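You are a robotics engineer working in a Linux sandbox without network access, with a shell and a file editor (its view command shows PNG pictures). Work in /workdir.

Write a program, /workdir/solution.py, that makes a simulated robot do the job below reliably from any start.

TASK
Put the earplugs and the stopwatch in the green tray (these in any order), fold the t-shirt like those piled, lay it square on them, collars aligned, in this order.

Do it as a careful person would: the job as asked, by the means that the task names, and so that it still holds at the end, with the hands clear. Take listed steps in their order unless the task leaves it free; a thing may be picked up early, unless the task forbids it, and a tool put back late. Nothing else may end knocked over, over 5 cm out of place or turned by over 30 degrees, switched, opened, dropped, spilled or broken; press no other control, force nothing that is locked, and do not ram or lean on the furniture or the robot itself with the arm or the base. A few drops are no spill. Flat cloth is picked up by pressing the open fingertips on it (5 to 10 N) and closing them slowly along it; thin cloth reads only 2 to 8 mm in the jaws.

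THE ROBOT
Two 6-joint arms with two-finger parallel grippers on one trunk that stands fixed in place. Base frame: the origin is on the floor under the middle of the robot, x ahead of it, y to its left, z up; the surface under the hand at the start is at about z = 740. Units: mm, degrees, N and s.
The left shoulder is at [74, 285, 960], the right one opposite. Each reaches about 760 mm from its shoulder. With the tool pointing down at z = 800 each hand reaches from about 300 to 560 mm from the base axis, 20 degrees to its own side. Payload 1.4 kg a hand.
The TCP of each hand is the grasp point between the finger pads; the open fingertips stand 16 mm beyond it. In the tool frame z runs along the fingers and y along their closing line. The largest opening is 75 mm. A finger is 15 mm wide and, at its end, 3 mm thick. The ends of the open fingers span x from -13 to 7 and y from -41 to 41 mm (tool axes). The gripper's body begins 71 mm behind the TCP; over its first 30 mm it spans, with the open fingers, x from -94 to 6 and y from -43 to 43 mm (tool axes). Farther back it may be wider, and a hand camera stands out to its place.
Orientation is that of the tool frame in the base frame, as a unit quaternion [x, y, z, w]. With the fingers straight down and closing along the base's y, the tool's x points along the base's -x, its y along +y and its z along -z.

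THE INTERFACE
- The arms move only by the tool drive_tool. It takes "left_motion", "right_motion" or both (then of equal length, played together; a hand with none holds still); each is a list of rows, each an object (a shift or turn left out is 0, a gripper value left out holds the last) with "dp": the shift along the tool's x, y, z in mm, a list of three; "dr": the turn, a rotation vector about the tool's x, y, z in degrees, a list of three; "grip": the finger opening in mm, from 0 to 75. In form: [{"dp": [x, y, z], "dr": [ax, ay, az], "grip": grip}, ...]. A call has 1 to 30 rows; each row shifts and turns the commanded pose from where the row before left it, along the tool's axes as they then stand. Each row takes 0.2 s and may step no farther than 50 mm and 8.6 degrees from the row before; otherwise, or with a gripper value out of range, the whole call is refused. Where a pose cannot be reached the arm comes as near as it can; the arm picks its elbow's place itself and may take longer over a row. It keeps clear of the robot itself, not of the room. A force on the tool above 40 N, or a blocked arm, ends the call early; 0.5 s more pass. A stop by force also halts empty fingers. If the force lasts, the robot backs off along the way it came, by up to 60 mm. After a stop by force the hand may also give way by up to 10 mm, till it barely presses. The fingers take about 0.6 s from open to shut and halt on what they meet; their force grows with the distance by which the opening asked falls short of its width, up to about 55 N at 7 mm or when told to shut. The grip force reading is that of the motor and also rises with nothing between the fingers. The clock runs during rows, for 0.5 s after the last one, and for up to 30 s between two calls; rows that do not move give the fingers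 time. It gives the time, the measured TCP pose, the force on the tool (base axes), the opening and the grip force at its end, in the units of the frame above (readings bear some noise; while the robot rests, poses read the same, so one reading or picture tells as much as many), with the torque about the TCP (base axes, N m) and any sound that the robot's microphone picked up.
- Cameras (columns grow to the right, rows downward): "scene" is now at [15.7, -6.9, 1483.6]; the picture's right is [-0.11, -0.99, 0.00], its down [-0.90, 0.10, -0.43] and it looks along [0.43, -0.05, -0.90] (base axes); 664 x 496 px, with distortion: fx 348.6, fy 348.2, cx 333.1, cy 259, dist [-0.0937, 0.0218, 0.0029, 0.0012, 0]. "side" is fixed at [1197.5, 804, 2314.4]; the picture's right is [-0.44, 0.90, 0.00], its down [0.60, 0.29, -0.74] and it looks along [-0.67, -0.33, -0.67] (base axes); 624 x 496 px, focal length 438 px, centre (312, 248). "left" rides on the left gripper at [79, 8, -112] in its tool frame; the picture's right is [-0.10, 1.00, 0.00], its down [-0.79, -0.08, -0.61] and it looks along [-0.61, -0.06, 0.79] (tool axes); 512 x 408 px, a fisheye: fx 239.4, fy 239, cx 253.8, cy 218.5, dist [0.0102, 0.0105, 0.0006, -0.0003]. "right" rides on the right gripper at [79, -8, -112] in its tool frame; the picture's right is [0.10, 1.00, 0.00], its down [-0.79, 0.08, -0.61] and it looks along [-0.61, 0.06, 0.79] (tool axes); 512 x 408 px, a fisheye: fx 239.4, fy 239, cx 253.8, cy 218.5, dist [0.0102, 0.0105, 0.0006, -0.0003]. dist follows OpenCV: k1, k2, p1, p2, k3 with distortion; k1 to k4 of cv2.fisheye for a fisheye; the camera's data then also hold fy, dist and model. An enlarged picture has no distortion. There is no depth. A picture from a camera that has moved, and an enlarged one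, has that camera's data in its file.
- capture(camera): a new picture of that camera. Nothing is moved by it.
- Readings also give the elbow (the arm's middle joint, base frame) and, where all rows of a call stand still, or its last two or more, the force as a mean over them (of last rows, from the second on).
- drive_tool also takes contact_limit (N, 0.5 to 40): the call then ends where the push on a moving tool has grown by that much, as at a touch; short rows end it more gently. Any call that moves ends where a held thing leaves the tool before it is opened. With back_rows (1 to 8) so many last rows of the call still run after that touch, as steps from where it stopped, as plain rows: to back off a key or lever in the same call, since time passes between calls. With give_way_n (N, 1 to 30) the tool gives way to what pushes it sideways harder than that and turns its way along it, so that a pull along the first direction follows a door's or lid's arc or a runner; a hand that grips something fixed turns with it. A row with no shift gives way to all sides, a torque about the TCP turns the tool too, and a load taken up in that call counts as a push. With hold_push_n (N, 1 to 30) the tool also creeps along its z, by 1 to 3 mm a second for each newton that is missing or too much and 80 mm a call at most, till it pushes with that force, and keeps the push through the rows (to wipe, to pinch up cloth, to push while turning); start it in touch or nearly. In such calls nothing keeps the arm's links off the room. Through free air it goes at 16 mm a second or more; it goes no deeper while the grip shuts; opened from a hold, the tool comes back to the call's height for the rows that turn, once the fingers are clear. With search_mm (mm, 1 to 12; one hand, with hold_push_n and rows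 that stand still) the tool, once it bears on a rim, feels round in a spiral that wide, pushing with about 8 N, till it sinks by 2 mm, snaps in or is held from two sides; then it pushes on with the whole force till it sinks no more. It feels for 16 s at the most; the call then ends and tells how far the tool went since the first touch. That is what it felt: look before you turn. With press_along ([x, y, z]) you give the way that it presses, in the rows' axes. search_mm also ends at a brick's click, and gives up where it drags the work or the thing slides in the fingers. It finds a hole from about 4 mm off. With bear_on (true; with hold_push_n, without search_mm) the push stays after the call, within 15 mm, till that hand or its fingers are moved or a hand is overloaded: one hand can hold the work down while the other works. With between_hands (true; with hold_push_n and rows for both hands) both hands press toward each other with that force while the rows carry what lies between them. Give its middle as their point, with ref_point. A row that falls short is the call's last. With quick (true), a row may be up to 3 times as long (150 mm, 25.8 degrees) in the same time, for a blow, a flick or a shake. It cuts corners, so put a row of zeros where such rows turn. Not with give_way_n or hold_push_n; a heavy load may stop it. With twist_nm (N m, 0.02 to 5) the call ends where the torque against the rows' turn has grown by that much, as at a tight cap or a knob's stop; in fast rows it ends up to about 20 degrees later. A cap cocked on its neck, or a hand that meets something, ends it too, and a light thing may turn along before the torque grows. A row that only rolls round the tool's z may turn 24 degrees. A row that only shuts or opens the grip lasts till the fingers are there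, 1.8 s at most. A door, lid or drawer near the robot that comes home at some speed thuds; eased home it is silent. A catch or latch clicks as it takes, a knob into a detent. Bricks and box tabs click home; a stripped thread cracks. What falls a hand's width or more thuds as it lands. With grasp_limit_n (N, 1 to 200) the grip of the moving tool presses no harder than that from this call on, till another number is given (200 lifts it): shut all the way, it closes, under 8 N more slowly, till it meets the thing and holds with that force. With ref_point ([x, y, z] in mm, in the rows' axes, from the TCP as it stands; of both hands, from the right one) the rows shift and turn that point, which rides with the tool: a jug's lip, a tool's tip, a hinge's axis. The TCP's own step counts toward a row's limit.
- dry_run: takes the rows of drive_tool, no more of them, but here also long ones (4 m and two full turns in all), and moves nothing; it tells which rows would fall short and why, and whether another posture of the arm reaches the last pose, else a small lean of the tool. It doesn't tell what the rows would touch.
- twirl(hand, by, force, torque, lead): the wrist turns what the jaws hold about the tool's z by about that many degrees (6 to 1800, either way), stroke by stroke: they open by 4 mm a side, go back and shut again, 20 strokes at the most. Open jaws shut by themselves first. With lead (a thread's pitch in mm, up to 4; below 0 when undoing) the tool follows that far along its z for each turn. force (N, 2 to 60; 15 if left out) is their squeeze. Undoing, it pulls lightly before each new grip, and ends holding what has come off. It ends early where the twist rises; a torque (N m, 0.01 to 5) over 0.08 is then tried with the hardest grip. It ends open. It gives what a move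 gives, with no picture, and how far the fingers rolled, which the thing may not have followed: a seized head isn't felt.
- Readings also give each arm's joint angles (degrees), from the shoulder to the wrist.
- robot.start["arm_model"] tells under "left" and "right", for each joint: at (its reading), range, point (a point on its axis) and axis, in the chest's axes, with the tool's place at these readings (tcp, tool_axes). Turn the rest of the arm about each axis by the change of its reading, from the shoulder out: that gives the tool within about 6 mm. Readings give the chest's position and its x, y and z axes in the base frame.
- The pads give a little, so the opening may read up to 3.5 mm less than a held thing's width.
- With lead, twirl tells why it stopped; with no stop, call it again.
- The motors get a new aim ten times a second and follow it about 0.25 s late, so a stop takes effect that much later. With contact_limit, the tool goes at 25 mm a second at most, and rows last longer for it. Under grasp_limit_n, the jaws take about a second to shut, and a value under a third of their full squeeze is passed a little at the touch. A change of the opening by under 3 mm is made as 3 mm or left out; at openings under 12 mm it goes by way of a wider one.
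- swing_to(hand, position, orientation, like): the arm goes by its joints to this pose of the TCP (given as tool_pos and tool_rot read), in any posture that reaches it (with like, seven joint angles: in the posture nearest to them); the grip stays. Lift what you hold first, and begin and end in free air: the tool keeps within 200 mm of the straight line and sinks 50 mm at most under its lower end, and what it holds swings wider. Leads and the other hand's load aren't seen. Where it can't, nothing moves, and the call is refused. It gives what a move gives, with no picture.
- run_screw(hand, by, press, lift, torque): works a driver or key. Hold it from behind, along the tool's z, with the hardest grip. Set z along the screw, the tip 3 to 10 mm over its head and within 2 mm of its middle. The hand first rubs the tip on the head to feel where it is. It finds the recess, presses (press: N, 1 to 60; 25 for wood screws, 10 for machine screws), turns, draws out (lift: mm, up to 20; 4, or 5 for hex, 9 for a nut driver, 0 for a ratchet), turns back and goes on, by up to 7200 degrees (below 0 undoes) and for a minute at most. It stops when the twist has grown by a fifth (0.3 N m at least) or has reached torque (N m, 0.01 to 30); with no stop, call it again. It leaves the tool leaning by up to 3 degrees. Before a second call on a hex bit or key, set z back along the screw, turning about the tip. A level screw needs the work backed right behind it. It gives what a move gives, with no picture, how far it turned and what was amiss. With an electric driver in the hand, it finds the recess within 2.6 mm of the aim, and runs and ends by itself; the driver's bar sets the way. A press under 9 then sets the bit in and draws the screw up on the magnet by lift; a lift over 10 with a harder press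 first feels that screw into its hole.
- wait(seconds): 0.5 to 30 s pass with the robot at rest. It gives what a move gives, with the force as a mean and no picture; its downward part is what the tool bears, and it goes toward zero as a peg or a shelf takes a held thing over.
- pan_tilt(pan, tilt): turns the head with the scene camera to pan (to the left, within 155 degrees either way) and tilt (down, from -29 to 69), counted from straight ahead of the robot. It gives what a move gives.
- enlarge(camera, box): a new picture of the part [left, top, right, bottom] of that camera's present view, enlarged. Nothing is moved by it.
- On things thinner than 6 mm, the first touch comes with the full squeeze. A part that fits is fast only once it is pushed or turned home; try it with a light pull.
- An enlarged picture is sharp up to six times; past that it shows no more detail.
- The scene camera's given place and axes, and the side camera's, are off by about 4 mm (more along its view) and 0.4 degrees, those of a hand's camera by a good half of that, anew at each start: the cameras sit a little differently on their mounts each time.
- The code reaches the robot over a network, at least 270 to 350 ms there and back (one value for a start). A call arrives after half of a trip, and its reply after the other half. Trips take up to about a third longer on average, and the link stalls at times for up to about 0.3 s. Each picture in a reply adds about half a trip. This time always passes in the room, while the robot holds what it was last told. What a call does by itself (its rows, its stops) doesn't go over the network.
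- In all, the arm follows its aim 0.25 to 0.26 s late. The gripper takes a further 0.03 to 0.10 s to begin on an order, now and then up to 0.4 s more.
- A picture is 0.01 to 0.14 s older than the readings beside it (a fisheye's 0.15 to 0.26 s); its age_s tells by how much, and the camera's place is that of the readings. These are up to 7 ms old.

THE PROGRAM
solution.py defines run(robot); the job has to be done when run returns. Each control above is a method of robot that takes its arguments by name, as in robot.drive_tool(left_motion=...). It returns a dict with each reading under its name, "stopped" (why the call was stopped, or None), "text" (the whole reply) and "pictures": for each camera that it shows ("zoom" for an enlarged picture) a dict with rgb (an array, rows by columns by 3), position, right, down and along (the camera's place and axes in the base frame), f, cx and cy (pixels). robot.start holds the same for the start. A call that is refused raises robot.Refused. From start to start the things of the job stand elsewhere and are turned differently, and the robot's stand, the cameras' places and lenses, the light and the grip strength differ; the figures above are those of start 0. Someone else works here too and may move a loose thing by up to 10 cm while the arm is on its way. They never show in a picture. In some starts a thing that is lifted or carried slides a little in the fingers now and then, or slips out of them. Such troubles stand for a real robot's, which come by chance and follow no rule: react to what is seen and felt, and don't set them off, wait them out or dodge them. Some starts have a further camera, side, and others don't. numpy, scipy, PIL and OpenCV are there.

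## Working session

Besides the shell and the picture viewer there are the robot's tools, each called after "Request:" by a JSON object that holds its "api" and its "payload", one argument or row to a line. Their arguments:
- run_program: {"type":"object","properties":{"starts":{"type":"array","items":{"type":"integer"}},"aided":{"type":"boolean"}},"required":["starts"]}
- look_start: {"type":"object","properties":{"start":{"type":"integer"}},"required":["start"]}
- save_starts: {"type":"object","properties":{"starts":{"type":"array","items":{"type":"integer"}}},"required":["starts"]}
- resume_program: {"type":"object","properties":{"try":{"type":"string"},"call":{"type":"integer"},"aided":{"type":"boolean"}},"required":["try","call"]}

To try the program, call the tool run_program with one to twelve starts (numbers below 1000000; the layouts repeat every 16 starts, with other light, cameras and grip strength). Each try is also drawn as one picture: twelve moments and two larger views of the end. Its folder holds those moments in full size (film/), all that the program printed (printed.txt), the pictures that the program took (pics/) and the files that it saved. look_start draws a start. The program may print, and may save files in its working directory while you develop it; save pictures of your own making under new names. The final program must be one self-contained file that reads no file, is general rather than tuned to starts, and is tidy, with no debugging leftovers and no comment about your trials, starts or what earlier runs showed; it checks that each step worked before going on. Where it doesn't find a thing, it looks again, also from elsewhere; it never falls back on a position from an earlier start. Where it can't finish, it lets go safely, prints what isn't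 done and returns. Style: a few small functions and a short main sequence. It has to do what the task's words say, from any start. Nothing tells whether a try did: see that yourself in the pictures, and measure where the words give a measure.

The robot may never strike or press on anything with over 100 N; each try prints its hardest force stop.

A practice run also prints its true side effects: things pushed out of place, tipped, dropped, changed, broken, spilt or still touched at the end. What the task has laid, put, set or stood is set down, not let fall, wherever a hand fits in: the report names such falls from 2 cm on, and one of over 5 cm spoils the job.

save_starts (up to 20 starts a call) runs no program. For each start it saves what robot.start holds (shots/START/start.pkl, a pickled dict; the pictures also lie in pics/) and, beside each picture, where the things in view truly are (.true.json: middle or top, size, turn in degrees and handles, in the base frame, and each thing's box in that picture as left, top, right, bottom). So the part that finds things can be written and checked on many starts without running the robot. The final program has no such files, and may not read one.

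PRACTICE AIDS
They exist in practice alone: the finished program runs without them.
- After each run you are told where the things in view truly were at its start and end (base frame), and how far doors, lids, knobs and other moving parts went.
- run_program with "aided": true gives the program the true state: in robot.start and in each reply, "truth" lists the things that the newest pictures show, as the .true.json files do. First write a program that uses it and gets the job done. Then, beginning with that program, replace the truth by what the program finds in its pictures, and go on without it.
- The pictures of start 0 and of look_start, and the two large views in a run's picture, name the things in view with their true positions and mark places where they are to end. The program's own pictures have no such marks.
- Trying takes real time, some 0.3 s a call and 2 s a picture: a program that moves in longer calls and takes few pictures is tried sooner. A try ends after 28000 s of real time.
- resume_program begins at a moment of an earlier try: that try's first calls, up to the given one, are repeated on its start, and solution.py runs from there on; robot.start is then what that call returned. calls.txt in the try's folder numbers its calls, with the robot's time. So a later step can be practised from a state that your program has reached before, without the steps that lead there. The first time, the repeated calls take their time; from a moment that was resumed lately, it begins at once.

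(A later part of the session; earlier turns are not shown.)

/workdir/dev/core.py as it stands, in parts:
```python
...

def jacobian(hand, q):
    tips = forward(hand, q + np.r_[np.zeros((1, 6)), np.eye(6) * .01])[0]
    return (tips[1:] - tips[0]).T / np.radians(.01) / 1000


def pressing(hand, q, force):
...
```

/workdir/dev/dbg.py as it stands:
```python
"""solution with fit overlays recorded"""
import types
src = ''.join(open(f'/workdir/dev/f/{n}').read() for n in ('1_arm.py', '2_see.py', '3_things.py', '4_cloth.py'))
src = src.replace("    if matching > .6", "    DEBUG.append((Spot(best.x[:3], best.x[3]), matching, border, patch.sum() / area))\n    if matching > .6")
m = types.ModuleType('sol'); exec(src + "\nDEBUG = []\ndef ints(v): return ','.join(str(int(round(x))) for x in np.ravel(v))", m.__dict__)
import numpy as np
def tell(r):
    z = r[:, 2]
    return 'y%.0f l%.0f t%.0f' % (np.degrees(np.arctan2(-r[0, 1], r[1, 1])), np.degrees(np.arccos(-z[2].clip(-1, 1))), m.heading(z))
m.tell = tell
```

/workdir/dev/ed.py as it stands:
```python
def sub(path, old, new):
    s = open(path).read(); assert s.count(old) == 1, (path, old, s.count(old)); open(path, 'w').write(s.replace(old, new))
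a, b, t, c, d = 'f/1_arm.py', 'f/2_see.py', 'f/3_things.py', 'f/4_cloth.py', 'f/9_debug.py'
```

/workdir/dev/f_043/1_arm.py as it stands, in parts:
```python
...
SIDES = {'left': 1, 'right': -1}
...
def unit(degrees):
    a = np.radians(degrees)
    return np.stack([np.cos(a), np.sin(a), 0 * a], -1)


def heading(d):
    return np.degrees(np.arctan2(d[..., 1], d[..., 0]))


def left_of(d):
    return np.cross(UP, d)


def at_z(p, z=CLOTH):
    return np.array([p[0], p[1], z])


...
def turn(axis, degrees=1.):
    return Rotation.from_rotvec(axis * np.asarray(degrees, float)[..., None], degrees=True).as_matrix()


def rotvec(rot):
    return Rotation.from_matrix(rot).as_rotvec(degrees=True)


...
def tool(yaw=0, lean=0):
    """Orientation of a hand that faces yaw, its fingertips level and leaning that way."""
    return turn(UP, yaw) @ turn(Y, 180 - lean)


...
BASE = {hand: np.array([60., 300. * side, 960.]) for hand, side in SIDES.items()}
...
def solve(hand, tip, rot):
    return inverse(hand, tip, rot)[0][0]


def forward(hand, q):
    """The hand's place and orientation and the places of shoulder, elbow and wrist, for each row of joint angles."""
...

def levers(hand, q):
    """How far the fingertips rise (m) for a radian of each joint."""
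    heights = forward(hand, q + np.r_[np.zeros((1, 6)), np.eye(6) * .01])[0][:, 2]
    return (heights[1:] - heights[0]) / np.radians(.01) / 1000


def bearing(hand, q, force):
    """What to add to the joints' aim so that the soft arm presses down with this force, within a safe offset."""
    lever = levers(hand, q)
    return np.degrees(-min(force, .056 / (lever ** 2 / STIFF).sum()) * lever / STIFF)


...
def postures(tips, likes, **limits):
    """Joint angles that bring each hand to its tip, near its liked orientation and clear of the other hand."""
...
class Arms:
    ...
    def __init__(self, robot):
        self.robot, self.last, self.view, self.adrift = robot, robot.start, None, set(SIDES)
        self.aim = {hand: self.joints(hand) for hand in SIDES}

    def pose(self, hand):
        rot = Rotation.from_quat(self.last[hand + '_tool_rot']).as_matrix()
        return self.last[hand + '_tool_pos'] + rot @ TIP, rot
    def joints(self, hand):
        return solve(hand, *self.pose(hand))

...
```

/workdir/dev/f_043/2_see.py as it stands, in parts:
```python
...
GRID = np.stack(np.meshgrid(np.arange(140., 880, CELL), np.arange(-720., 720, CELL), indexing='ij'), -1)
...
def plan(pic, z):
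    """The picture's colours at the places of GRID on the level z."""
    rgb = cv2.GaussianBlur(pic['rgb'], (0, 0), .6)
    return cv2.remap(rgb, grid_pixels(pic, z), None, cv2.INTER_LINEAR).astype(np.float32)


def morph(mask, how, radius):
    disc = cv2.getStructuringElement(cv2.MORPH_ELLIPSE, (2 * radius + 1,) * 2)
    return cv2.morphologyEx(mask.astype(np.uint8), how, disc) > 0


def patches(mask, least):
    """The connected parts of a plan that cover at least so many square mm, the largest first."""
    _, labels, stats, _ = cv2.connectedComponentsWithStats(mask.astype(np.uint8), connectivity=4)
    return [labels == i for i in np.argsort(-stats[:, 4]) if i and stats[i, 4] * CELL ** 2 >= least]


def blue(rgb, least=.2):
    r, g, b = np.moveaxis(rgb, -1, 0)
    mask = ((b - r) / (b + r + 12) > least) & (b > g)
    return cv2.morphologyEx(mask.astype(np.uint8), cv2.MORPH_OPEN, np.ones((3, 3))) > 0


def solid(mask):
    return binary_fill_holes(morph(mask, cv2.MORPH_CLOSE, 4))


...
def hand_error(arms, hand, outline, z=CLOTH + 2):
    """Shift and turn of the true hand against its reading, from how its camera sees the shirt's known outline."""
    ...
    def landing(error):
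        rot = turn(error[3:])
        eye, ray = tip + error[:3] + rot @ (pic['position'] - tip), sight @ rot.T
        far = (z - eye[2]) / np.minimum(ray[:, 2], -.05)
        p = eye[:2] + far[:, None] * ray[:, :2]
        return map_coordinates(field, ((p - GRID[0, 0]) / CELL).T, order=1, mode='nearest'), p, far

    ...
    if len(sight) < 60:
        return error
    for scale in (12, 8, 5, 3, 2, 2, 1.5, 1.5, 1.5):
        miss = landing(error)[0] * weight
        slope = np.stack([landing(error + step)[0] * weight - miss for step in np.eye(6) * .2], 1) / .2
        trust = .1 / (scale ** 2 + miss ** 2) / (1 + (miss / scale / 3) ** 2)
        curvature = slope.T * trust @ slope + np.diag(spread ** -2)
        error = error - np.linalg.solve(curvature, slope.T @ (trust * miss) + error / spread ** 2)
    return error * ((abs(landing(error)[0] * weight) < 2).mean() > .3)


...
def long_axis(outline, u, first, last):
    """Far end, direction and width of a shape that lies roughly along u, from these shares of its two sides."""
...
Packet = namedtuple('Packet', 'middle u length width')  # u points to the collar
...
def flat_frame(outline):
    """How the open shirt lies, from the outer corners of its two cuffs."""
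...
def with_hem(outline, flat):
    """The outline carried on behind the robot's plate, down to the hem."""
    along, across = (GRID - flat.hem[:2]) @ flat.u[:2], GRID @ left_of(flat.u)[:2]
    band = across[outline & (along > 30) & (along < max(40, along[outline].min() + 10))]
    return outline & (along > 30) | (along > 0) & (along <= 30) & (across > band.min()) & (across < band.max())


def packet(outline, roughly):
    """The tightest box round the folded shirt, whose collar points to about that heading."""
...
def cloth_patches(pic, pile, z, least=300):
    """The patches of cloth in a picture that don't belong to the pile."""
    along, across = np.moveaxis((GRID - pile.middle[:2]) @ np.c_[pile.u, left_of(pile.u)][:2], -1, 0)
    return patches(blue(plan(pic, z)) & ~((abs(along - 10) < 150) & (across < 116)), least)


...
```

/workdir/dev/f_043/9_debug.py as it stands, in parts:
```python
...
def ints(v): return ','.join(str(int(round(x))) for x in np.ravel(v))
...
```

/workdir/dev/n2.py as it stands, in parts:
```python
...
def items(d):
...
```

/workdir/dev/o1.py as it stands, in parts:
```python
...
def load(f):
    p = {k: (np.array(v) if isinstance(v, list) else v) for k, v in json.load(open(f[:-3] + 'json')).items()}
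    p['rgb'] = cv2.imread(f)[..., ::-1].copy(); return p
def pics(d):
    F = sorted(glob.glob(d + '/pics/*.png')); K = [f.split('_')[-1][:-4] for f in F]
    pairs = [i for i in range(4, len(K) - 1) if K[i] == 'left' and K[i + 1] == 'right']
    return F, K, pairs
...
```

```bash
cd /workdir/dev; cat > o4.py <<'E'
import sys, glob, json, pickle, cv2, numpy as np
from multiprocessing import Pool
from scipy.spatial.transform import Rotation as R
from dbg import m
from o1 import load, pics
CAM = {}
for h, q in (('left', [0.007, 1.0, -0.002, 0.006]), ('right', [-0.004, 1.0, 0.006, 0.001])):
    j = json.load(open(f'/workdir/start0/pics/000_{h}.json')); CAM[h] = R.from_quat(q).as_matrix().T @ np.c_[j['right'], j['down'], j['along']]
class A:
    def __init__(s, pic, h):
        s.pic = pic; s.rot = R.from_matrix(np.c_[pic['right'], pic['down'], pic['along']] @ CAM[h].T).as_matrix()
        s.tip = pic['position'] - s.rot @ (np.array([79, 8 * m.SIDES[h], -112]) - m.TIP)
    def capture(s, h): return s.pic
    def pose(s, h): return s.tip, s.rot
def printed(pic, z, region):
    rgb = m.plan(pic, z); b = m.blue(rgb); p = m.GRID[m.morph(region, cv2.MORPH_ERODE, 10) & ~b]
    c = p.mean(0); best = max(np.arange(-45, 45, .5), key=lambda a: (np.histogram((p - c) @ m.unit(a)[:2], np.arange(-80, 80, 2.))[0] ** 2).sum())
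    return m.at_z(c), best
def one(d):
    try:
        F, K, pairs = pics(d); k = pairs[-1]
        o = m.solid(m.patches(m.blue(m.plan(load(F[k - 1]), 768)), 25000)[0]); u = m.X
        for _ in range(3): e, u, w = m.long_axis(o, u, .15, .8)
        back = e @ u - np.percentile(m.GRID[o] @ u[:2], 98) + 243.5 / 2 - 15
        pile = m.Packet(m.at_z(e - u * back + m.left_of(u) * 4, 783), u, 243.5, w)
        J = [json.load(open(f[:-3] + 'json')) for f in F]
        Z = [i for i in range(len(F)) if K[i] == 'zoom' and 560 < J[i]['f'] < 620 and abs(J[i]['right'][0]) < .02 and J[i]['down'][2] < -.4 and abs(J[i]['cx'] - J[k - 3]['cx']) < 1 and abs(J[i]['cy'] - J[k - 3]['cy']) < 1]
        E = []
        for i in range(Z[0], k + 2):
            if K[i] not in m.SIDES: continue
            z = max(j for j in Z if j < i); pic = load(F[z]); o = m.solid(m.cloth_patches(pic, pile, 744, 20000)[0]); level = 744
            if np.ptp(m.GRID[o][:, 0]) < 330: level = 753; o = m.solid(m.cloth_patches(pic, pile, 753, 20000)[0])
            elif np.ptp(m.GRID[o][:, 1]) > 330: o = m.with_hem(o, m.flat_frame(o)) if np.ptp(m.GRID[o][:, 1]) > 500 else o
            a = A(load(F[i]), K[i]); E.append((K[i], a.tip, a.rot, m.hand_error(a, K[i], o, level), level))
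        c0, a0 = printed(pic, 757, o); shirt = m.packet(o, m.heading(m.GRID[o].mean(0) - c0[:2]))
        last = load(F[-1]); top = m.patches(m.solid(m.blue(m.plan(last, 802))) & m.solid(m.blue(m.plan(last, 754))), 20000)[0]
        c1, a1 = printed(last, 802, top)
        return dict(d=d, s=int(d.split('start')[-1]), pile=tuple(pile), shirt=tuple(shirt), E=E, p0=(c0, a0), p1=(c1, a1), outline=np.packbits(o))
    except Exception as ex: print(d, repr(ex))
if __name__ == '__main__':
    D = [d for r in ('033', '034', '039', '040', '043', '044') for d in sorted(glob.glob(f'/workdir/runs/{r}_start*'))]
    pickle.dump([r for r in Pool(2).map(one, D) if r], open('o4.pkl', 'wb'))
E
time python o4.py; cat > o5.py <<'E'
import pickle, numpy as np
from dbg import m
Rs = sorted(pickle.load(open('o4.pkl', 'rb')), key=lambda r: (r['s'] % 16, r['s']))
def outcome(r):
    pile, shirt = m.Packet(*r['pile']), m.Packet(*r['shirt']); S, P = m.turn(m.UP, m.heading(shirt.u)), m.turn(m.UP, m.heading(pile.u))
    was, now = (r['p0'][0] - shirt.middle) @ S, (r['p1'][0] - pile.middle) @ P
    return np.r_[(now - was)[:2], r['p1'][1] - m.heading(pile.u) - r['p0'][1] + m.heading(shirt.u)], r['p0'][1] - m.heading(shirt.u)
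if __name__ == '__main__':
  for r in Rs:
    o, skew = outcome(r)
    print('%2d %6d' % (r['s'] % 16, r['s']), 'py %4.0f' % r['pile'][0][1], 'out %-11s skew %3.0f' % (m.ints(o), skew), ' '.join('%s %-19s' % (h[0].upper(), m.ints(e)) for h, t, ro, e, l in sorted(r['E'][-5:], key=lambda e: e[0])))
E
python o5.py
```

```text
/workdir/runs/034_start117 IndexError('list index out of range')
 0     96 py -454 out 13,5,1      skew  -3 L -3,7,-5,4,2,3       L -1,1,0,5,2,2        L -6,10,3,4,-1,3      R -2,0,-8,-2,0,-1     R 0,-2,-6,-4,0,1     
 0    112 py -457 out 6,-3,1      skew  -3 L -5,4,-9,3,0,2       L 0,2,-1,4,3,0        L -1,12,3,4,0,1       R -1,-4,-7,-1,0,-2    R 2,-6,-5,-3,0,0     
 0    128 py -460 out 5,12,4      skew  -5 L -8,-1,-6,3,1,3      L -4,6,-3,7,2,4       L -7,5,-2,3,-1,2      R 0,-5,-7,-2,1,0      R -4,-5,0,-4,-1,0    
 0    144 py -444 out 18,11,5     skew  -6 L -8,4,-10,2,-1,2     L -2,1,-3,3,2,2       L -6,13,1,5,-1,1      R -2,10,-10,-2,-1,-1  R 3,8,-5,-5,2,0      
 0 500016 py -454 out 13,14,4     skew  -6 L -4,7,-6,3,1,2       L -3,2,0,6,1,-1       L -5,7,4,4,0,3        R -2,2,-9,-2,-1,-1    R -1,-4,-5,-3,-2,1   
 0 731008 py -446 out 7,12,9      skew -10 L -6,5,-7,4,3,1       L -9,2,-5,4,1,0       L -13,6,3,5,-2,1      R -5,5,-10,-1,1,0     R 1,-1,-7,-2,3,0     
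 1    113 py -307 out 1,-3,-5     skew  -5 L -7,-2,-6,4,1,3      L -3,2,-5,4,4,-2      L 1,14,2,1,3,-1       R 2,4,-5,-4,-1,0      R -5,3,-1,-4,-2,3    
 1    129 py -300 out 2,8,-5      skew  -3 L -13,1,-9,4,3,0      L -13,9,-9,1,2,-1     L -4,7,0,2,5,-1       R -7,11,-9,-3,-2,1    R -9,4,-9,-3,-4,2    
 1    145 py -307 out 6,-1,-4     skew  -2 L 1,6,0,4,1,2         L 11,3,-8,3,5,-1      L 9,11,0,0,3,-1       R 3,-5,-1,-2,0,0      R -2,-1,0,-3,-3,2    
 2    114 py -437 out 7,-2,13     skew  -5 L -3,-12,5,1,-4,1     L 2,-2,6,5,-1,1       L 2,-16,-3,-1,-3,0    R 4,-3,-7,-2,0,0      R 12,-8,-1,-3,3,1    
 2    130 py -427 out -1,7,-2     skew  -4 L -3,-11,4,1,-4,1     L 5,3,2,4,1,-2        L 0,-7,-3,-2,-4,-1    R -1,3,-7,-2,-2,-1    R 6,-2,-4,-3,-1,1    
 2    146 py -420 out -6,7,5      skew -10 L -3,-4,3,1,-4,0      L 5,3,-5,5,1,1        L -2,-5,-3,0,-4,-1    R -1,4,-8,-2,0,-1     R 3,3,-6,-4,1,1      
 3    115 py -241 out 6,-4,-3     skew  -2 L 2,12,-4,5,1,0       L 15,9,-2,8,2,-3      L 3,19,8,3,0,-3       R 4,4,-3,0,-2,-2      R 9,1,-1,-1,-1,-1    
 3    131 py -247 out 9,2,3       skew  -2 L -9,4,-9,3,4,-1      L -2,6,-5,3,0,-3      L 3,8,-6,5,4,-3       R -5,4,-9,0,0,-1      R -9,0,-2,-3,-4,0    
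 3    147 py -250 out 4,-4,-2     skew  -6 L -6,1,-5,4,3,0       L 7,1,-10,5,4,-4      L 0,2,4,6,1,-3        R 0,3,-4,-1,-1,-3     R 8,-3,-8,-2,-2,-1   
 4     84 py -372 out 7,-5,0      skew  -5 L -3,-6,-4,4,-2,2     L 6,5,0,7,3,-1        L -5,0,5,4,-3,-1      R 8,15,1,0,-4,1       R 8,9,-8,0,-4,0      
 4    100 py -369 out 0,-3,-5     skew  -6 L -2,0,-2,4,-2,2      L 4,1,0,3,1,0         L 5,6,2,4,0,0         R 4,13,1,1,-3,2       R 2,10,-6,-1,-4,1    
 4    116 py -379 out 0,-13,0     skew  -5 L 1,-2,0,4,-2,2       L 6,3,4,9,-1,3        L 2,3,1,2,-3,2        R 6,6,-1,2,-5,0       R 12,2,0,-2,-1,1     
 4    132 py -369 out -1,-3,1     skew  -7 L -4,-1,-3,5,0,1      L -2,2,-5,4,1,1       L -4,8,-1,4,-2,-1     R 3,17,-2,0,-3,1      R 1,13,-7,-3,-2,1    
 4    148 py -375 out 2,-13,-1    skew  -5 L 0,-5,-2,4,-2,3      L 6,-1,0,7,1,-2       L -2,-1,0,5,-4,1      R 3,11,-1,1,-5,-1     R 6,8,-6,0,-6,1      
 5    133 py -378 out 6,3,9       skew  -3 L 2,-14,9,0,-7,0      L 3,-3,9,4,-2,0       L -4,-16,-5,-4,-7,-1  R 1,0,-5,0,1,-2       R 7,1,-6,0,1,-3      
 5    149 py -373 out 6,5,8       skew  -4 L -1,-12,7,0,-6,0     L -9,0,5,3,-1,0       L -6,-16,-7,-3,-6,-2  R -1,6,-6,1,2,-2      R 3,0,-5,-1,1,-3     
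 5 500005 py -381 out -2,4,7      skew  -1 L 0,-8,7,-2,-6,-1     L -5,-6,2,-3,-3,1     L -2,-22,-6,-4,-7,-3  R -2,1,-8,3,-2,-2     R -4,-2,-1,0,-2,-4   
 6     86 py -262 out 2,-8,2      skew  -6 L -1,0,3,4,-3,-1      L 2,-6,-6,2,0,-3      L -1,6,0,0,-3,-3      R 5,11,0,1,-2,-1      R 3,5,-4,0,-4,-2     
 6    118 py -276 out -1,-10,-3   skew  -0 L 1,-9,3,5,-4,0       L 9,-17,-15,3,1,-3    L 3,-2,-1,-1,-2,-4    R 4,-1,-2,1,-2,-3     R -2,-2,-4,-1,-5,-2  
 6    134 py -269 out -2,-18,3    skew  -6 L 0,0,1,4,-3,-1       L 0,-12,-7,6,0,-3     L -3,8,-3,0,-2,-3     R 1,10,-3,2,-2,-1     R -5,11,4,-2,-2,-2   
 6    150 py -266 out 2,-18,-3    skew   0 L 0,-4,1,5,-3,-1      L 5,-6,-7,3,1,-3      L 4,2,-1,0,-1,-4      R 3,10,-2,1,-2,-2     R 10,11,-3,-2,0,-3   
 7     55 py -380 out 3,10,-3     skew  -7 L -6,-6,1,2,-4,0      L 1,0,-4,5,1,-1       L -1,-7,0,1,-1,-2     R -5,-9,-10,-1,2,-1   R -7,-9,0,-7,-1,1    
 7    119 py -380 out 0,16,-6     skew  -3 L -4,-9,1,2,-5,2      L 7,2,-2,3,0,-5       L -1,-5,-4,0,-5,-1    R -6,-5,-11,-2,0,-1   R 3,-8,0,-4,1,1      
 7    135 py -374 out -1,15,5     skew  -7 L 1,-2,4,2,-4,0       L 7,1,0,3,1,-3        L 2,1,3,0,-4,-1       R -2,-4,-7,-3,3,-1    R 7,-6,-2,-5,1,2     
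 7    151 py -371 out -2,16,-1    skew  -9 L -6,-3,0,2,-3,0      L -3,3,-1,6,1,0       L -8,-4,3,4,-2,0      R -8,-2,-10,-2,4,0    R -4,0,1,-6,1,1      
 7 731015 py -380 out 6,0,11      skew  -8 L -2,0,2,3,-4,2       L 9,5,5,6,0,0         L -7,-7,4,4,-4,0      R -4,-4,-10,-3,3,0    R 1,-6,2,-5,1,2      
 8     88 py -255 out 0,-3,-4     skew  -2 L 3,-4,5,4,-5,0       L 13,-6,-7,1,-1,-2    L 7,-2,0,2,-4,-2      R 5,-9,-3,-5,-1,3     R 5,-6,-2,-4,-3,6    
 8    120 py -264 out -3,-7,-3    skew  -3 L 0,-11,3,3,-5,1      L 9,-20,-11,4,2,-2    L 8,-7,0,0,-1,-3      R 1,-7,-5,-6,1,3      R -2,-12,5,-4,-1,6   
 8    136 py -251 out -5,2,0      skew  -6 L 2,2,5,3,-4,-1       L 12,-3,-12,1,2,-3    L 5,6,2,-1,-3,-3      R -1,-4,-3,-4,1,3     R 2,-1,2,-4,-1,6     
 8    152 py -246 out 2,1,-5      skew  -1 L 2,4,4,3,-5,-1       L 11,-4,-8,2,1,-3     L 2,6,2,0,-5,-2       R 0,-6,-4,-5,2,2      R 3,-1,-3,-4,-2,6    
 8 500008 py -251 out 2,2,-4      skew  -2 L -3,-7,-1,3,-5,0     L 3,0,-1,2,-1,-1      L -9,-3,7,3,-4,0      R -3,-3,-7,-4,0,4     R 4,-4,-4,-3,1,6     
 9     89 py -255 out -9,2,6      skew  -1 L 4,-3,9,1,-8,-1      L 0,-4,-7,2,-4,0      L 7,0,-3,3,-8,0       R -6,-5,-8,-3,3,1     R 3,-4,-12,-4,0,3    
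 9    121 py -264 out -13,9,-4    skew  -2 L -1,-11,5,0,-8,1     L -1,-16,-3,4,-3,-1   L 0,-14,-4,0,-8,1     R -5,-10,-10,-3,2,2   R 3,-12,-4,-3,2,3    
 9    137 py -255 out -6,4,20     skew  -3 L 0,-4,7,1,-7,-1      L -5,-3,-5,1,-5,0     L 6,-4,-5,3,-4,-1     R -6,-1,-6,-3,3,1     R 4,-1,-6,-4,1,3     
 9    153 py -264 out -9,0,10     skew  -6 L -1,-14,8,0,-8,-2    L -4,-17,-12,3,-2,-1  L 4,-13,-4,1,-6,-1    R -7,-5,-10,-4,3,1    R -7,-9,-7,-4,-1,2   
 9 500009 py -257 out -4,-7,5     skew   4 L 1,-1,9,0,-8,-1      L -4,-8,-13,1,-3,1    L 2,7,2,0,-7,-1       R -7,-3,-8,-2,3,2     R 0,-6,-9,-4,0,3     
 9 731017 py -253 out -7,-1,7     skew  -0 L 0,-1,8,0,-9,1       L 2,-2,-9,0,-1,-1     L 8,0,2,2,-7,0        R -5,-5,-9,-3,1,2     R 2,-5,-6,-4,-1,3    
10     90 py -283 out 3,-1,-1     skew  -4 L -5,-9,-4,5,0,1      L -2,-7,-10,3,1,-2    L 0,-4,-3,1,0,-1      R -2,4,-4,-3,-4,-1    R 3,-3,-6,-2,-4,2    
10    106 py -272 out 2,-9,4      skew  -5 L -3,9,-5,2,2,1       L 1,9,-8,5,2,-1       L -5,17,4,1,0,-2      R -1,7,-6,-1,-3,0     R 3,12,-8,-1,-3,2    
10    122 py -290 out 0,-6,1      skew  -1 L -2,-8,0,5,-2,1      L 4,-1,-10,2,2,-1     L -2,0,0,1,-3,-3      R 3,3,-3,-3,-3,-1     R 4,-6,-4,-1,-4,3    
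10    138 py -285 out 1,-12,-4    skew   4 L -3,-1,-1,5,-1,0     L 3,4,-7,2,1,-1       L -1,3,4,4,-1,-2      R 3,4,-3,-3,-4,0      R 3,0,-5,-2,-4,2     
10    154 py -279 out 5,-7,-2     skew   1 L -4,5,-4,4,0,-1      L 4,2,-3,2,2,-2       L -1,13,0,0,1,-2      R 1,11,-6,-3,-3,-1    R 5,6,-5,-3,-4,2     
10 731018 py -275 out 6,-7,4      skew  -4 L -3,2,-5,4,-1,0      L 2,-1,-10,5,3,-1     L 0,10,-1,1,1,-1      R -1,12,-5,-2,-3,0    R 3,10,-7,-2,-4,3    
11     75 py -310 out 4,-12,-4    skew   0 L 1,0,2,3,-3,0        L 3,-8,-10,4,1,-1     L 1,6,3,2,-1,-1       R 1,15,-2,0,-5,0      R -6,16,-3,-2,-8,3   
11    123 py -315 out 3,-16,2     skew  -6 L -3,-6,1,3,-4,0      L -1,-3,-6,0,0,-1     L -2,1,1,0,-4,-2      R 4,9,-1,-1,-5,1      R 5,8,-5,-3,-3,1     
11    139 py -312 out 4,-9,13     skew  -8 L -6,-7,-2,3,-2,0     L -7,0,-7,0,0,-1      L -6,0,-4,0,-3,-1     R -3,14,-4,-1,-4,2    R -6,10,-9,0,-5,2    
11    155 py -308 out 5,-19,14    skew  -9 L 1,6,2,3,-4,0        L 5,0,-4,3,-1,-1      L 2,7,1,1,-2,-1       R 4,16,-1,0,-5,-1     R 9,11,-5,0,-4,1     
12     92 py -407 out 10,1,2      skew   1 L -6,7,-7,2,3,0       L 0,8,-2,1,2,-2       L -12,11,7,4,-1,-2    R -4,10,-9,-3,0,1     R -7,4,-4,-4,1,2     
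12    124 py -402 out 2,1,2       skew  -5 L 2,11,-3,2,-1,0      L 8,6,-2,1,1,0        L -2,14,6,5,-3,0      R 1,12,-5,-4,-1,-1    R 9,6,-8,-3,1,2      
12    140 py -414 out 5,-3,2      skew  -6 L -5,4,-6,2,1,-1      L -3,3,-5,1,2,-1      L -12,5,1,5,-3,-1     R -3,7,-8,-3,0,-1     R -2,1,-3,-3,1,1     
12    156 py -419 out 3,3,7       skew  -3 L -5,0,-3,2,2,0       L 1,1,-1,7,0,-1       L 6,0,-4,3,0,-2       R 2,-4,-7,-3,0,1      R -4,-6,2,-5,-2,1    
12 731020 py -422 out 0,-2,7      skew  -3 L -1,-2,-3,3,1,0      L 4,2,-3,3,0,-1       L 2,-3,-5,4,-2,-3     R 4,2,-4,-3,-1,-1     R 2,-6,1,-4,-2,2     
13     93 py -449 out 15,13,11    skew  -9 L -1,-9,1,2,-2,4      L -1,1,5,7,0,2        L 5,-2,-6,1,-2,2      R 5,9,-3,-1,-1,-2     R 11,3,0,-2,1,-1     
13    125 py -449 out 5,12,0      skew  -8 L -8,-1,-3,2,-1,1     L -7,5,1,8,1,2        L -6,2,1,1,-1,0       R 3,8,-2,0,-1,-1      R -2,7,-2,-2,-2,-1   
13    141 py -457 out -1,14,4     skew  -3 L -2,-5,1,2,-1,2      L 5,0,-4,5,2,1        L 3,-2,-6,1,-2,2      R 4,-1,-5,1,-1,1      R 2,0,-1,-1,-2,-1    
13    157 py -451 out -6,2,10     skew  -8 L 5,-3,3,3,-3,4       L 12,5,4,9,2,1        L 5,3,-1,0,-5,1       R 10,3,2,0,-3,-3      R 12,2,-2,0,-3,-2    
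13 731021 py -448 out 7,8,7       skew  -6 L -2,1,-2,2,-2,2      L 0,4,1,8,-1,3        L 0,2,-4,2,-3,2       R 3,10,-3,0,-2,-2     R 12,2,-11,-1,0,-1   
14    110 py -385 out 6,6,7       skew  -7 L -3,9,-6,1,0,4       L 2,1,0,1,3,-1        L 0,11,-1,2,-1,3      R -6,6,-10,-3,0,-1    R 1,5,-1,-4,2,2      
14    126 py -389 out 5,11,5      skew  -5 L -9,4,-7,2,3,2       L -12,-2,-5,5,3,3     L -12,8,1,3,0,4       R -11,2,-14,-2,2,2    R -13,-1,2,-3,1,2    
14    142 py -402 out 5,5,5       skew  -5 L -9,-11,-6,3,2,4     L -11,2,-8,5,3,-1     L -2,-4,-11,2,0,4     R -8,-13,-13,0,1,2    R -5,-17,5,-3,4,2    
14 500014 py -385 out 9,10,4      skew  -4 L -3,11,-3,2,2,4      L 1,10,1,4,3,1        L 0,11,4,3,0,5        R -6,1,-10,-2,-1,0    R 1,-1,3,-3,1,2      
15    111 py -289 out -3,7,-12    skew  10 L -3,-11,5,0,-1,0     L -5,0,1,4,3,3        L -4,-14,-9,-1,-4,3   R -3,-2,-7,-2,-2,2    R 1,-6,-7,-2,-1,3    
15    127 py -289 out -9,3,-9     skew  -4 L 2,-3,7,0,-3,1       L 11,0,1,4,2,0        L -2,-3,5,0,-4,4      R -1,-10,-7,-1,0,2    R -1,-2,2,-1,1,3     
15    143 py -281 out 7,1,15      skew   1 L -1,-9,4,0,-2,2      L -7,-10,-9,-2,0,2    L 2,-5,-3,2,-2,3      R -7,3,-4,-1,3,2      R -4,5,-12,-3,-1,3   
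15 500015 py -283 out 4,-6,-15    skew   0 L 0,-7,5,0,-3,3       L -3,-3,-6,0,0,2      L 3,-1,2,1,-2,2       R -1,3,-5,-4,-2,1     R -1,1,-5,-3,-1,4    
real	2m57.464s
user	5m3.023s
sys	0m33.999s
```

```bash
cd /workdir/dev; cat > o6.py <<'E'
import pickle, numpy as np
from dbg import m
from o5 import Rs, outcome
def jac(h, q):
    t, r, _ = m.forward(h, q + np.r_[np.zeros((1, 6)), np.eye(6) * .01])
    return np.r_[((t[1:] - t[0]) / .01).T, (m.rotvec(r[1:] @ r[0].T) / .01).T]
D = []
for r in Rs:
    if r['s'] == 137: continue
    pile, shirt = m.Packet(*r['pile']), m.Packet(*r['shirt']); to, last = pile.u, m.left_of(pile.u)
    end = pile.middle + to * (shirt.length / 2 - 64 + 6) - last * 5
    far = np.linalg.norm(end + last * 63 + m.UP * 20 - m.BASE['left']) - m.REACH; end = end + max(far, 0) * (m.Y - m.X / 3)
    like = {h: m.turn(m.UP, m.heading(to)) @ m.turn(m.X, roll) @ m.tool(0, 25) for h, roll in (('left', -45), ('right', 25))}
    q = m.postures({h: end + s * last * 68 + m.UP * (20 + 12 * (h == 'left')) for h, s in m.SIDES.items()}, like, opening=10)
    E = [(h, jac(h, m.solve(h, t, ro)), e, l) for h, t, ro, e, l in r['E'] if e.any()]
    used = {h: .7 * [e for hh, t, ro, e, l in r['E'][-2:] if hh == h][0] for h in m.SIDES}
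    D.append(dict(lay=r['s'] % 16, s=r['s'], out=outcome(r)[0], E=E, used=used, J={h: jac(h, q[h]) for h in q}, P=m.turn(m.UP, m.heading(to)), py=pile.middle[1], far=far))
pickle.dump(D, open('o6.pkl', 'wb'))
E
time python o6.py; cat > o7.py <<'E'
import pickle, numpy as np
from dbg import m
D = pickle.load(open('o6.pkl', 'rb')); L = np.array([d['lay'] for d in D]); O = np.array([d['out'] for d in D]); py = np.array([d['py'] for d in D])
def pred(d, prior, noise, last=None):
    A, b = [], []
    for h, J, e, l in (d['E'][-last:] if last else d['E']):
        a = np.zeros((6, 15)); k = 6 * (h == 'right'); a[:, k:k + 6] = J; a[:3, 12:] = np.eye(3); A.append(a / noise[:, None]); b.append(e / noise)
    A, b = np.vstack(A), np.concatenate(b); x = np.linalg.solve(A.T @ A + np.diag(np.r_[prior, prior, 4, 4, 2] ** -2.), A.T @ b)
    return {h: d['J'][h][:3] @ x[6 * (h == 'right'):][:6] + x[12:] for h in m.SIDES}, x, np.std(A @ x - b)
def cv(Xs, y, lam=1e-3):
    X = np.c_[np.ones(len(y)), Xs]; res = np.zeros(len(y))
    for l in set(L):
        t = L != l; w = np.linalg.solve(X[t].T @ X[t] + lam * np.diag([0] + [1] * (X.shape[1] - 1)), X[t].T @ y[t]); res[~t] = y[~t] - X[~t] @ w
    return '%.1f' % res.std(), np.round(np.linalg.lstsq(X, y, rcond=None)[0], 2)
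print('raw', O.mean(0), O.std(0), 'within', np.sqrt(np.mean([(O[i] - O[L == L[i]].mean(0)) ** 2 for i in range(len(L))], 0) * len(L) / (len(L) - 16)))
U = {h: np.array([d['used'][h][:3] @ d['P'] for d in D]) for h in m.SIDES}; Um = (U['left'] + U['right']) / 2; far = (py + 340) / 100
for k in (0, 1): print('axis', k, 'py', cv(far, O[:, k]), 'used', cv(np.c_[far, U['left'][:, k], U['right'][:, k]], O[:, k]))
for prior in ([.5, .7, .7, 2, 2, 2], [1, 1, 1, 2, 2, 2], [2, 2, 2, 2, 2, 2]):
  for last in (None, 2):
    P = [pred(d, np.array(prior, float), np.array([4, 4, 6, 1.3, 1.3, 1.]), last) for d in D]
    G = {h: np.array([p[0][h] @ d['P'] for p, d in zip(P, D)]) for h in m.SIDES}; Gm = (G['left'] + G['right']) / 2
    print(prior, last, 'fit %.2f' % np.mean([p[2] for p in P]))
    for k in (0, 1): print('   axis', k, cv((Gm - Um)[:, k], O[:, k]), cv(np.c_[far, (Gm - Um)[:, k]], O[:, k]), cv(np.c_[far, Gm[:, k], Um[:, k]], O[:, k]))
    dif = (G['right'] - U['right'] - G['left'] + U['left'])[:, 0]; print('   turn', cv(np.c_[far, dif], O[:, 2]), cv(far, O[:, 2]))
    if not last and prior[0] == 1:
        for l in range(16): print('     ', l, m.ints(O[L == l].mean(0)), '| L', m.ints((G['left'] - U['left'])[L == l].mean(0)), 'R', m.ints((G['right'] - U['right'])[L == l].mean(0)), '|', np.round(np.mean([p[1] for p, k in zip(P, L) if k == l], 0)[:12], 1))
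E
python o7.py
```

```text
raw [2.32521186 0.38334481 1.92291325] [5.59425738 8.70039702 6.00070517] within [4.20649331 4.87581089 5.25439974]
axis 0 py ('5.6', array([ 2.18, -3.15])) used ('5.4', array([ 1.92, -2.45, -0.4 ,  0.09]))
axis 1 py ('8.0', array([ 0.1 , -6.22])) used ('7.1', array([ 0.25, -6.11,  0.03, -0.79]))
[0.5, 0.7, 0.7, 2, 2, 2] None fit 0.98
   axis 0 ('5.1', array([3.41, 0.85])) ('4.9', array([ 3.15, -1.7 ,  0.71])) ('5.0', array([ 3.14, -1.7 ,  0.7 , -0.73]))
   axis 1 ('6.7', array([-0.15,  1.37])) ('6.5', array([-0.21, -3.3 ,  1.13])) ('6.1', array([ 0.14, -3.41,  1.06, -1.54]))
   turn ('5.9', array([ 1.8 , -2.89,  0.01])) ('5.8', array([ 1.79, -2.87]))
[0.5, 0.7, 0.7, 2, 2, 2] 2 fit 0.80
   axis 0 ('5.4', array([3.45, 0.95])) ('4.9', array([ 3.3 , -3.15,  0.95])) ('4.9', array([ 3.3 , -3.09,  0.92, -1.04]))
   axis 1 ('7.4', array([3.64, 1.82])) ('6.9', array([ 2.82, -4.4 ,  1.47])) ('6.4', array([ 2.92, -4.46,  1.35, -1.84]))
   turn ('5.9', array([ 2.07, -3.01,  0.06])) ('5.8', array([ 1.79, -2.87]))
[1, 1, 1, 2, 2, 2] None fit 0.97
   axis 0 ('5.0', array([3.35, 0.89])) ('4.9', array([ 3.11, -1.78,  0.74])) ('4.9', array([ 3.1 , -1.78,  0.74, -0.76]))
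   axis 1 ('6.8', array([-0.25,  1.37])) ('6.6', array([-0.3 , -3.44,  1.13])) ('6.1', array([ 0.05, -3.54,  1.06, -1.54]))
   turn ('5.9', array([ 1.79, -2.97,  0.04])) ('5.8', array([ 1.79, -2.87]))
      0 10,9,4 | L 7,0,-10 R 1,9,2 | [-0.4 -0.1  0.2  2.6  1.  -1.6  0.2  0.1  0.3  1.2 -0.6  0. ]
      1 3,1,-5 | L 1,0,-13 R 3,5,0 | [-0.1  0.8 -0.8  3.   0.3  0.5  0.9 -0.3  0.8  0.5 -1.1 -1.3]
      2 0,4,5 | L -5,0,14 R -4,-2,0 | [-0.4 -1.   0.8 -1.2  0.2  0.3  0.5  1.2 -1.2  0.3 -0.8 -0.1]
      3 6,-2,-1 | L 3,-3,-14 R 0,2,2 | [-0.7  0.4 -0.3  2.9  2.5  2.3  0.8 -0.4  0.8  0.  -0.7  1.8]
      4 2,-7,-1 | L -2,-1,-1 R -1,-7,3 | [-0.6 -0.1 -0.   0.6  2.2 -0.1  0.7 -0.1  0.1 -1.6 -0.5  0.4]
      5 3,4,8 | L -2,-1,17 R -2,-2,5 | [-0.3 -1.   1.  -2.5  0.3  0.9  0.1  0.7 -0.9  0.   1.7  3.3]
      6 0,-13,0 | L -6,-4,3 R 0,-5,2 | [-0.5 -0.3  0.6 -1.   0.7  2.5  0.2  0.3 -0.1 -1.1 -0.3  2.4]
      7 1,11,1 | L -1,3,6 R -5,10,-1 | [-0.6 -0.9  0.9 -0.6  0.9  0.4  0.7  0.7 -0.7  2.4 -1.7 -0.2]
      8 -1,-1,-3 | L -2,-1,6 R -1,-2,-2 | [-0.2 -1.1  1.3 -1.5  0.6  2.   0.7  0.9 -1.   0.9 -0.9 -4.3]
      9 -8,1,5 | L -8,0,15 R -8,6,3 | [-0.7 -1.3  1.5 -3.5  1.5 -0.6 -0.2  1.  -0.8  1.3 -0.2 -2.7]
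      10 3,-7,0 | L -1,-1,-5 R -1,-4,0 | [-0.3  0.   0.2  1.   0.9  1.1  1.4  0.1  0.2 -0.9 -2.7 -1.3]
      11 4,-14,6 | L -6,-4,4 R 0,-10,1 | [-0.2 -0.5  0.8 -1.3  0.4  0.8  1.4  0.1  0.3 -2.4 -2.1 -0.3]
      12 4,0,4 | L 2,2,-6 R 0,7,1 | [-0.7 -0.1  0.3  1.5  1.6  0.9  0.6  0.1  0.   1.2 -1.  -1. ]
      13 4,10,6 | L 0,1,5 R -1,0,1 | [-0.5 -0.3  0.1  0.4  1.  -1.5  0.1  0.1  0.1 -0.7 -0.4  1.3]
      14 6,8,5 | L 5,3,-6 R 1,15,-2 | [-0.2  0.2  0.   2.3  0.5 -3.4  0.1  0.2  0.1  2.8  0.2 -1.7]
      15 0,1,-5 | L -4,0,10 R -2,-3,2 | [ 0.2 -0.8  1.1 -1.8 -0.8 -2.1  0.1  0.9 -0.4 -0.3 -0.1 -2.6]
[1, 1, 1, 2, 2, 2] 2 fit 0.68
   axis 0 ('5.6', array([3.21, 0.59])) ('5.0', array([ 3.12, -3.36,  0.63])) ('5.0', array([ 3.13, -3.28,  0.62, -0.76]))
   axis 1 ('7.8', array([3.04, 1.55])) ('7.1', array([ 2.3 , -4.83,  1.25])) ('6.5', array([ 2.62, -4.77,  1.2 , -1.78]))
   turn ('5.9', array([ 2.01, -2.99,  0.08])) ('5.8', array([ 1.79, -2.87]))
[2, 2, 2, 2, 2, 2] None fit 0.96
   axis 0 ('5.1', array([3.09, 0.95])) ('5.0', array([ 2.88, -1.85,  0.78])) ('5.0', array([ 2.88, -1.85,  0.77, -0.8 ]))
   axis 1 ('7.0', array([-0.31,  1.36])) ('6.7', array([-0.35, -3.68,  1.11])) ('6.2', array([ 0.02, -3.74,  1.04, -1.55]))
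   turn ('5.9', array([ 1.75, -3.13,  0.1 ])) ('5.8', array([ 1.79, -2.87]))
[2, 2, 2, 2, 2, 2] 2 fit 0.58
   axis 0 ('5.6', array([2.93, 0.42])) ('5.1', array([ 2.83, -3.41,  0.47])) ('5.0', array([ 2.85, -3.32,  0.45, -0.62]))
   axis 1 ('8.3', array([2.61, 1.26])) ('7.3', array([ 1.97, -5.3 ,  1.04])) ('6.6', array([ 2.39, -5.18,  1.04, -1.66]))
   turn ('5.9', array([ 1.89, -2.97,  0.08])) ('5.8', array([ 1.79, -2.87]))
real	0m6.916s
user	0m6.479s
sys	0m0.596s
```

```bash
cd /workdir/dev; python - <<'E'
from ed import *
sub(a, '''def levers(hand, q):
    """How far the fingertips rise (m) for a radian of each joint."""
    heights = forward(hand, q + np.r_[np.zeros((1, 6)), np.eye(6) * .01])[0][:, 2]
    return (heights[1:] - heights[0]) / np.radians(.01) / 1000
''', '''def jacobian(hand, q):
    """How the hand shifts and turns (rows) for a degree of each joint (columns)."""
    tips, rots, _ = forward(hand, q + np.r_[np.zeros((1, 6)), np.eye(6) * .01])
    return np.c_[tips[1:] - tips[0], rotvec(rots[1:] @ rots[0].T)].T / .01
''')
sub(a, "    lever = levers(hand, q)\n", "    lever = np.degrees(jacobian(hand, q)[2]) / 1000  # rise in m for a radian\n")
sub(a, "        self.aim = {hand: self.joints(hand) for hand in SIDES}\n\n    def pose", "        self.aim = {hand: self.joints(hand) for hand in SIDES}\n        self.sightings = []  # hand, joint angles, and the hand's error as its camera saw it there\n\n    def pose")
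sub(b, '''    return error * ((abs(landing(error)[0] * weight) < 2).mean() > .3)
''', '''    if (abs(landing(error)[0] * weight) < 2).mean() <= .3:
        return 0 * error
    arms.sightings.append((hand, arms.joints(hand), error))
    return error


def joint_offsets(sightings):
    """By how much each arm's joints are off their readings, to explain the errors seen. The plan may be off too."""
    spread, noise = np.array(2 * [.7, .8, .8, 2, 2, 2] + [4, 4, 2]), np.array([4, 4, 6, 1.3, 1.3, 1])
    models = [(np.c_[np.kron([h == 'left', h == 'right'], jacobian(h, q)), np.eye(6, 3)], error)
              for h, q, error in sightings]

    def misfit(x):
        return np.concatenate([x / spread] + [(model @ x - error) / noise for model, error in models])

    best = least_squares(misfit, 0 * spread, loss='soft_l1', f_scale=2).x
    return {'left': best[:6], 'right': best[6:12]}
''')
E
grep -n "levers" f/*.py fake*.py | head; cat > o8.py <<'E'
import pickle, numpy as np, time
from dbg import m
from o5 import Rs, outcome
rows = []
for r in Rs:
    if r['s'] == 137: continue
    pile, shirt = m.Packet(*r['pile']), m.Packet(*r['shirt']); to, last = pile.u, m.left_of(pile.u); P = m.turn(m.UP, m.heading(to))
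    hang = shirt.length - 64; end = pile.middle + to * (shirt.length / 2 - 64 + 6) - last * 5
    far = np.linalg.norm(end + last * 63 + m.UP * 20 - m.BASE['left']) - m.REACH; end = end + max(far, 0) * (m.Y - m.X / 3)
    above = end - to * (hang - 5) + m.UP * (hang + 25); above += to * max(0, m.PLATE_FRONT + 28 + 63 * abs(last[0]) - above[0])
    S = [(h, m.solve(h, t, ro), e) for h, t, ro, e, l in r['E'] if e.any()]; t0 = time.time(); off = m.joint_offsets(S); dt = time.time() - t0
    q0 = {h: m.solve(h, t - m.UP * 90, ro) for h, t, ro, e, l in r['E'][-2:]}; out = []
    for p, (pitch, l, rr) in ((above, (10, 35, 12)), (end + m.UP * 20, (25, 45, 25))):
        like = {h: P @ m.turn(m.X, roll) @ m.tool(0, pitch) for h, roll in (('left', -l), ('right', rr))}
        q = m.postures({h: p + s * last * 68 + m.UP * 12 * (h == 'left') for h, s in m.SIDES.items()}, like, opening=10)
        out += [((m.jacobian(h, q[h]) - m.jacobian(h, q0[h]))[:3] @ off[h]) @ P for h in m.SIDES]
    rows.append(np.r_[r['s'] % 16, pile.middle[1], outcome(r)[0], np.ravel(out)])
R = np.array(rows); np.save('o8.npy', R); L = R[:, 0]; print('dt', dt)
for l in range(16): x = R[L == l].mean(0); print('%2d %4.0f' % (l, x[1]), '%-11s' % m.ints(x[2:5]), 'above L %-11s R %-11s end L %-11s R %-11s' % tuple(m.ints(x[i:i + 3]) for i in (5, 8, 11, 14)), 'sd', m.ints(R[L == l].std(0)[11:]))
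print('mean', np.round(R.mean(0)[2:], 1), 'max', np.round(abs(R).max(0)[5:]))
far = (R[:, 1] + 340) / 100
for k in (0, 1):
    A, E, y = (R[:, 5 + k] + R[:, 8 + k]) / 2, (R[:, 11 + k] + R[:, 14 + k]) / 2, R[:, 2 + k]
    for name, X in (('end', [E]), ('above', [A]), ('both', [A, E]), ('end+far', [E, far]), ('mean+far', [(A + E) / 2, far])):
        X = np.c_[np.ones(len(y)), np.array(X).T]; w = np.linalg.lstsq(X, y, rcond=None)[0]; print(k, name, np.round(w, 2), '%.1f' % (y - X @ w).std())
    print(k, 'plain', '%.1f' % y.std(), 'minus end %.1f' % (y - E).std(), np.round(np.percentile(y, [0, 5, 50, 95, 100])), np.round(np.percentile(y - E, [0, 5, 50, 95, 100])))
E
python o8.py
```

```text
dt 0.016086339950561523
 0 -453 10,9,4      above L 8,-6,-8     R 3,9,0       end L 7,-2,-10    R 2,9,-1      sd 1,1,1,2,2,1
 1 -305 3,1,-5      above L 7,6,-9      R 1,5,-2      end L 6,4,-12     R 0,8,-2      sd 0,2,2,4,1,1
 2 -428 0,4,5       above L -5,2,4      R 0,-4,2      end L -4,0,6      R 0,-2,-1     sd 1,0,1,0,1,0
 3 -246 6,-2,-1     above L 9,2,-12     R 2,2,-1      end L 7,-1,-14    R 1,4,-1      sd 2,1,2,2,2,0
 4 -373 2,-7,-1     above L -1,-3,-4    R 0,-9,1      end L 0,-2,-1     R 1,-6,0      sd 1,0,1,1,2,0
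 5 -377 3,4,8       above L -6,0,7      R 6,-3,2      end L -5,-1,9     R 5,-3,3      sd 1,0,1,1,1,0
 6 -268 0,-13,0     above L -3,-1,0     R 1,-7,1      end L -3,-1,1     R 1,-5,1      sd 1,0,1,1,1,0
 7 -377 1,11,1      above L -3,1,1      R 2,9,2       end L -3,0,2      R 2,9,-1      sd 2,0,1,1,2,0
 8 -253 -1,-1,-3    above L -2,0,2      R 2,-1,3      end L -2,0,4      R 3,0,-1      sd 1,1,1,1,2,1
 9 -259 -8,1,5      above L -9,-5,8     R 0,4,4       end L -8,-3,12    R -1,4,0      sd 1,2,1,1,1,1
10 -281 3,-7,0      above L 4,2,-5      R 0,-9,-1     end L 3,1,-5      R 1,-4,-4     sd 3,1,1,2,1,1
11 -311 4,-14,6     above L -2,-3,2     R 4,-16,-1    end L -2,-2,4     R 4,-11,-1    sd 2,1,1,2,1,1
12 -413 4,0,4       above L 2,-3,-8     R 2,7,0       end L 2,-2,-7     R 2,8,-1      sd 2,1,1,3,2,1
13 -451 4,10,6      above L -1,0,0      R -2,-3,0     end L -1,0,1      R -2,-2,0     sd 1,0,2,2,2,0
14 -391 6,8,5       above L 6,0,-6      R 7,16,0      end L 6,1,-8      R 5,15,-1     sd 1,1,1,1,2,0
15 -285 0,1,-5      above L -2,0,5      R 2,-2,3      end L -2,1,7      R 0,-1,1      sd 1,1,1,2,2,1
mean [ 2.3  0.4  1.9  0.1 -0.8 -1.4  1.7  0.1  0.9 -0.1 -0.5 -0.8  1.4  1.5
 -0.5] max [11. 10. 13. 10. 19.  6.  9.  6. 17.  7. 17.  6.]
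0 end [1.47 1.3 ] 4.3
0 above [1.34 1.09] 4.3
0 both [1.45 0.17 1.1 ] 4.3
0 end+far [ 1.45  1.19 -2.28] 3.9
0 mean+far [ 1.37  1.09 -2.32] 3.9
0 plain 5.6 minus end 4.3 [-13.  -8.   2.  12.  18.] [-8. -5.  2.  8. 17.]
1 end [-0.33  1.51] 6.6
1 above [0.8 1.3] 6.6
1 both [0.45 0.9  0.47] 6.6
1 end+far [-0.43  1.28 -4.52] 5.8
1 mean+far [ 0.09  1.21 -4.59] 5.7
1 plain 8.7 minus end 6.9 [-19. -15.   1.  14.  16.] [-15. -11.  -0.  11.  15.]
```

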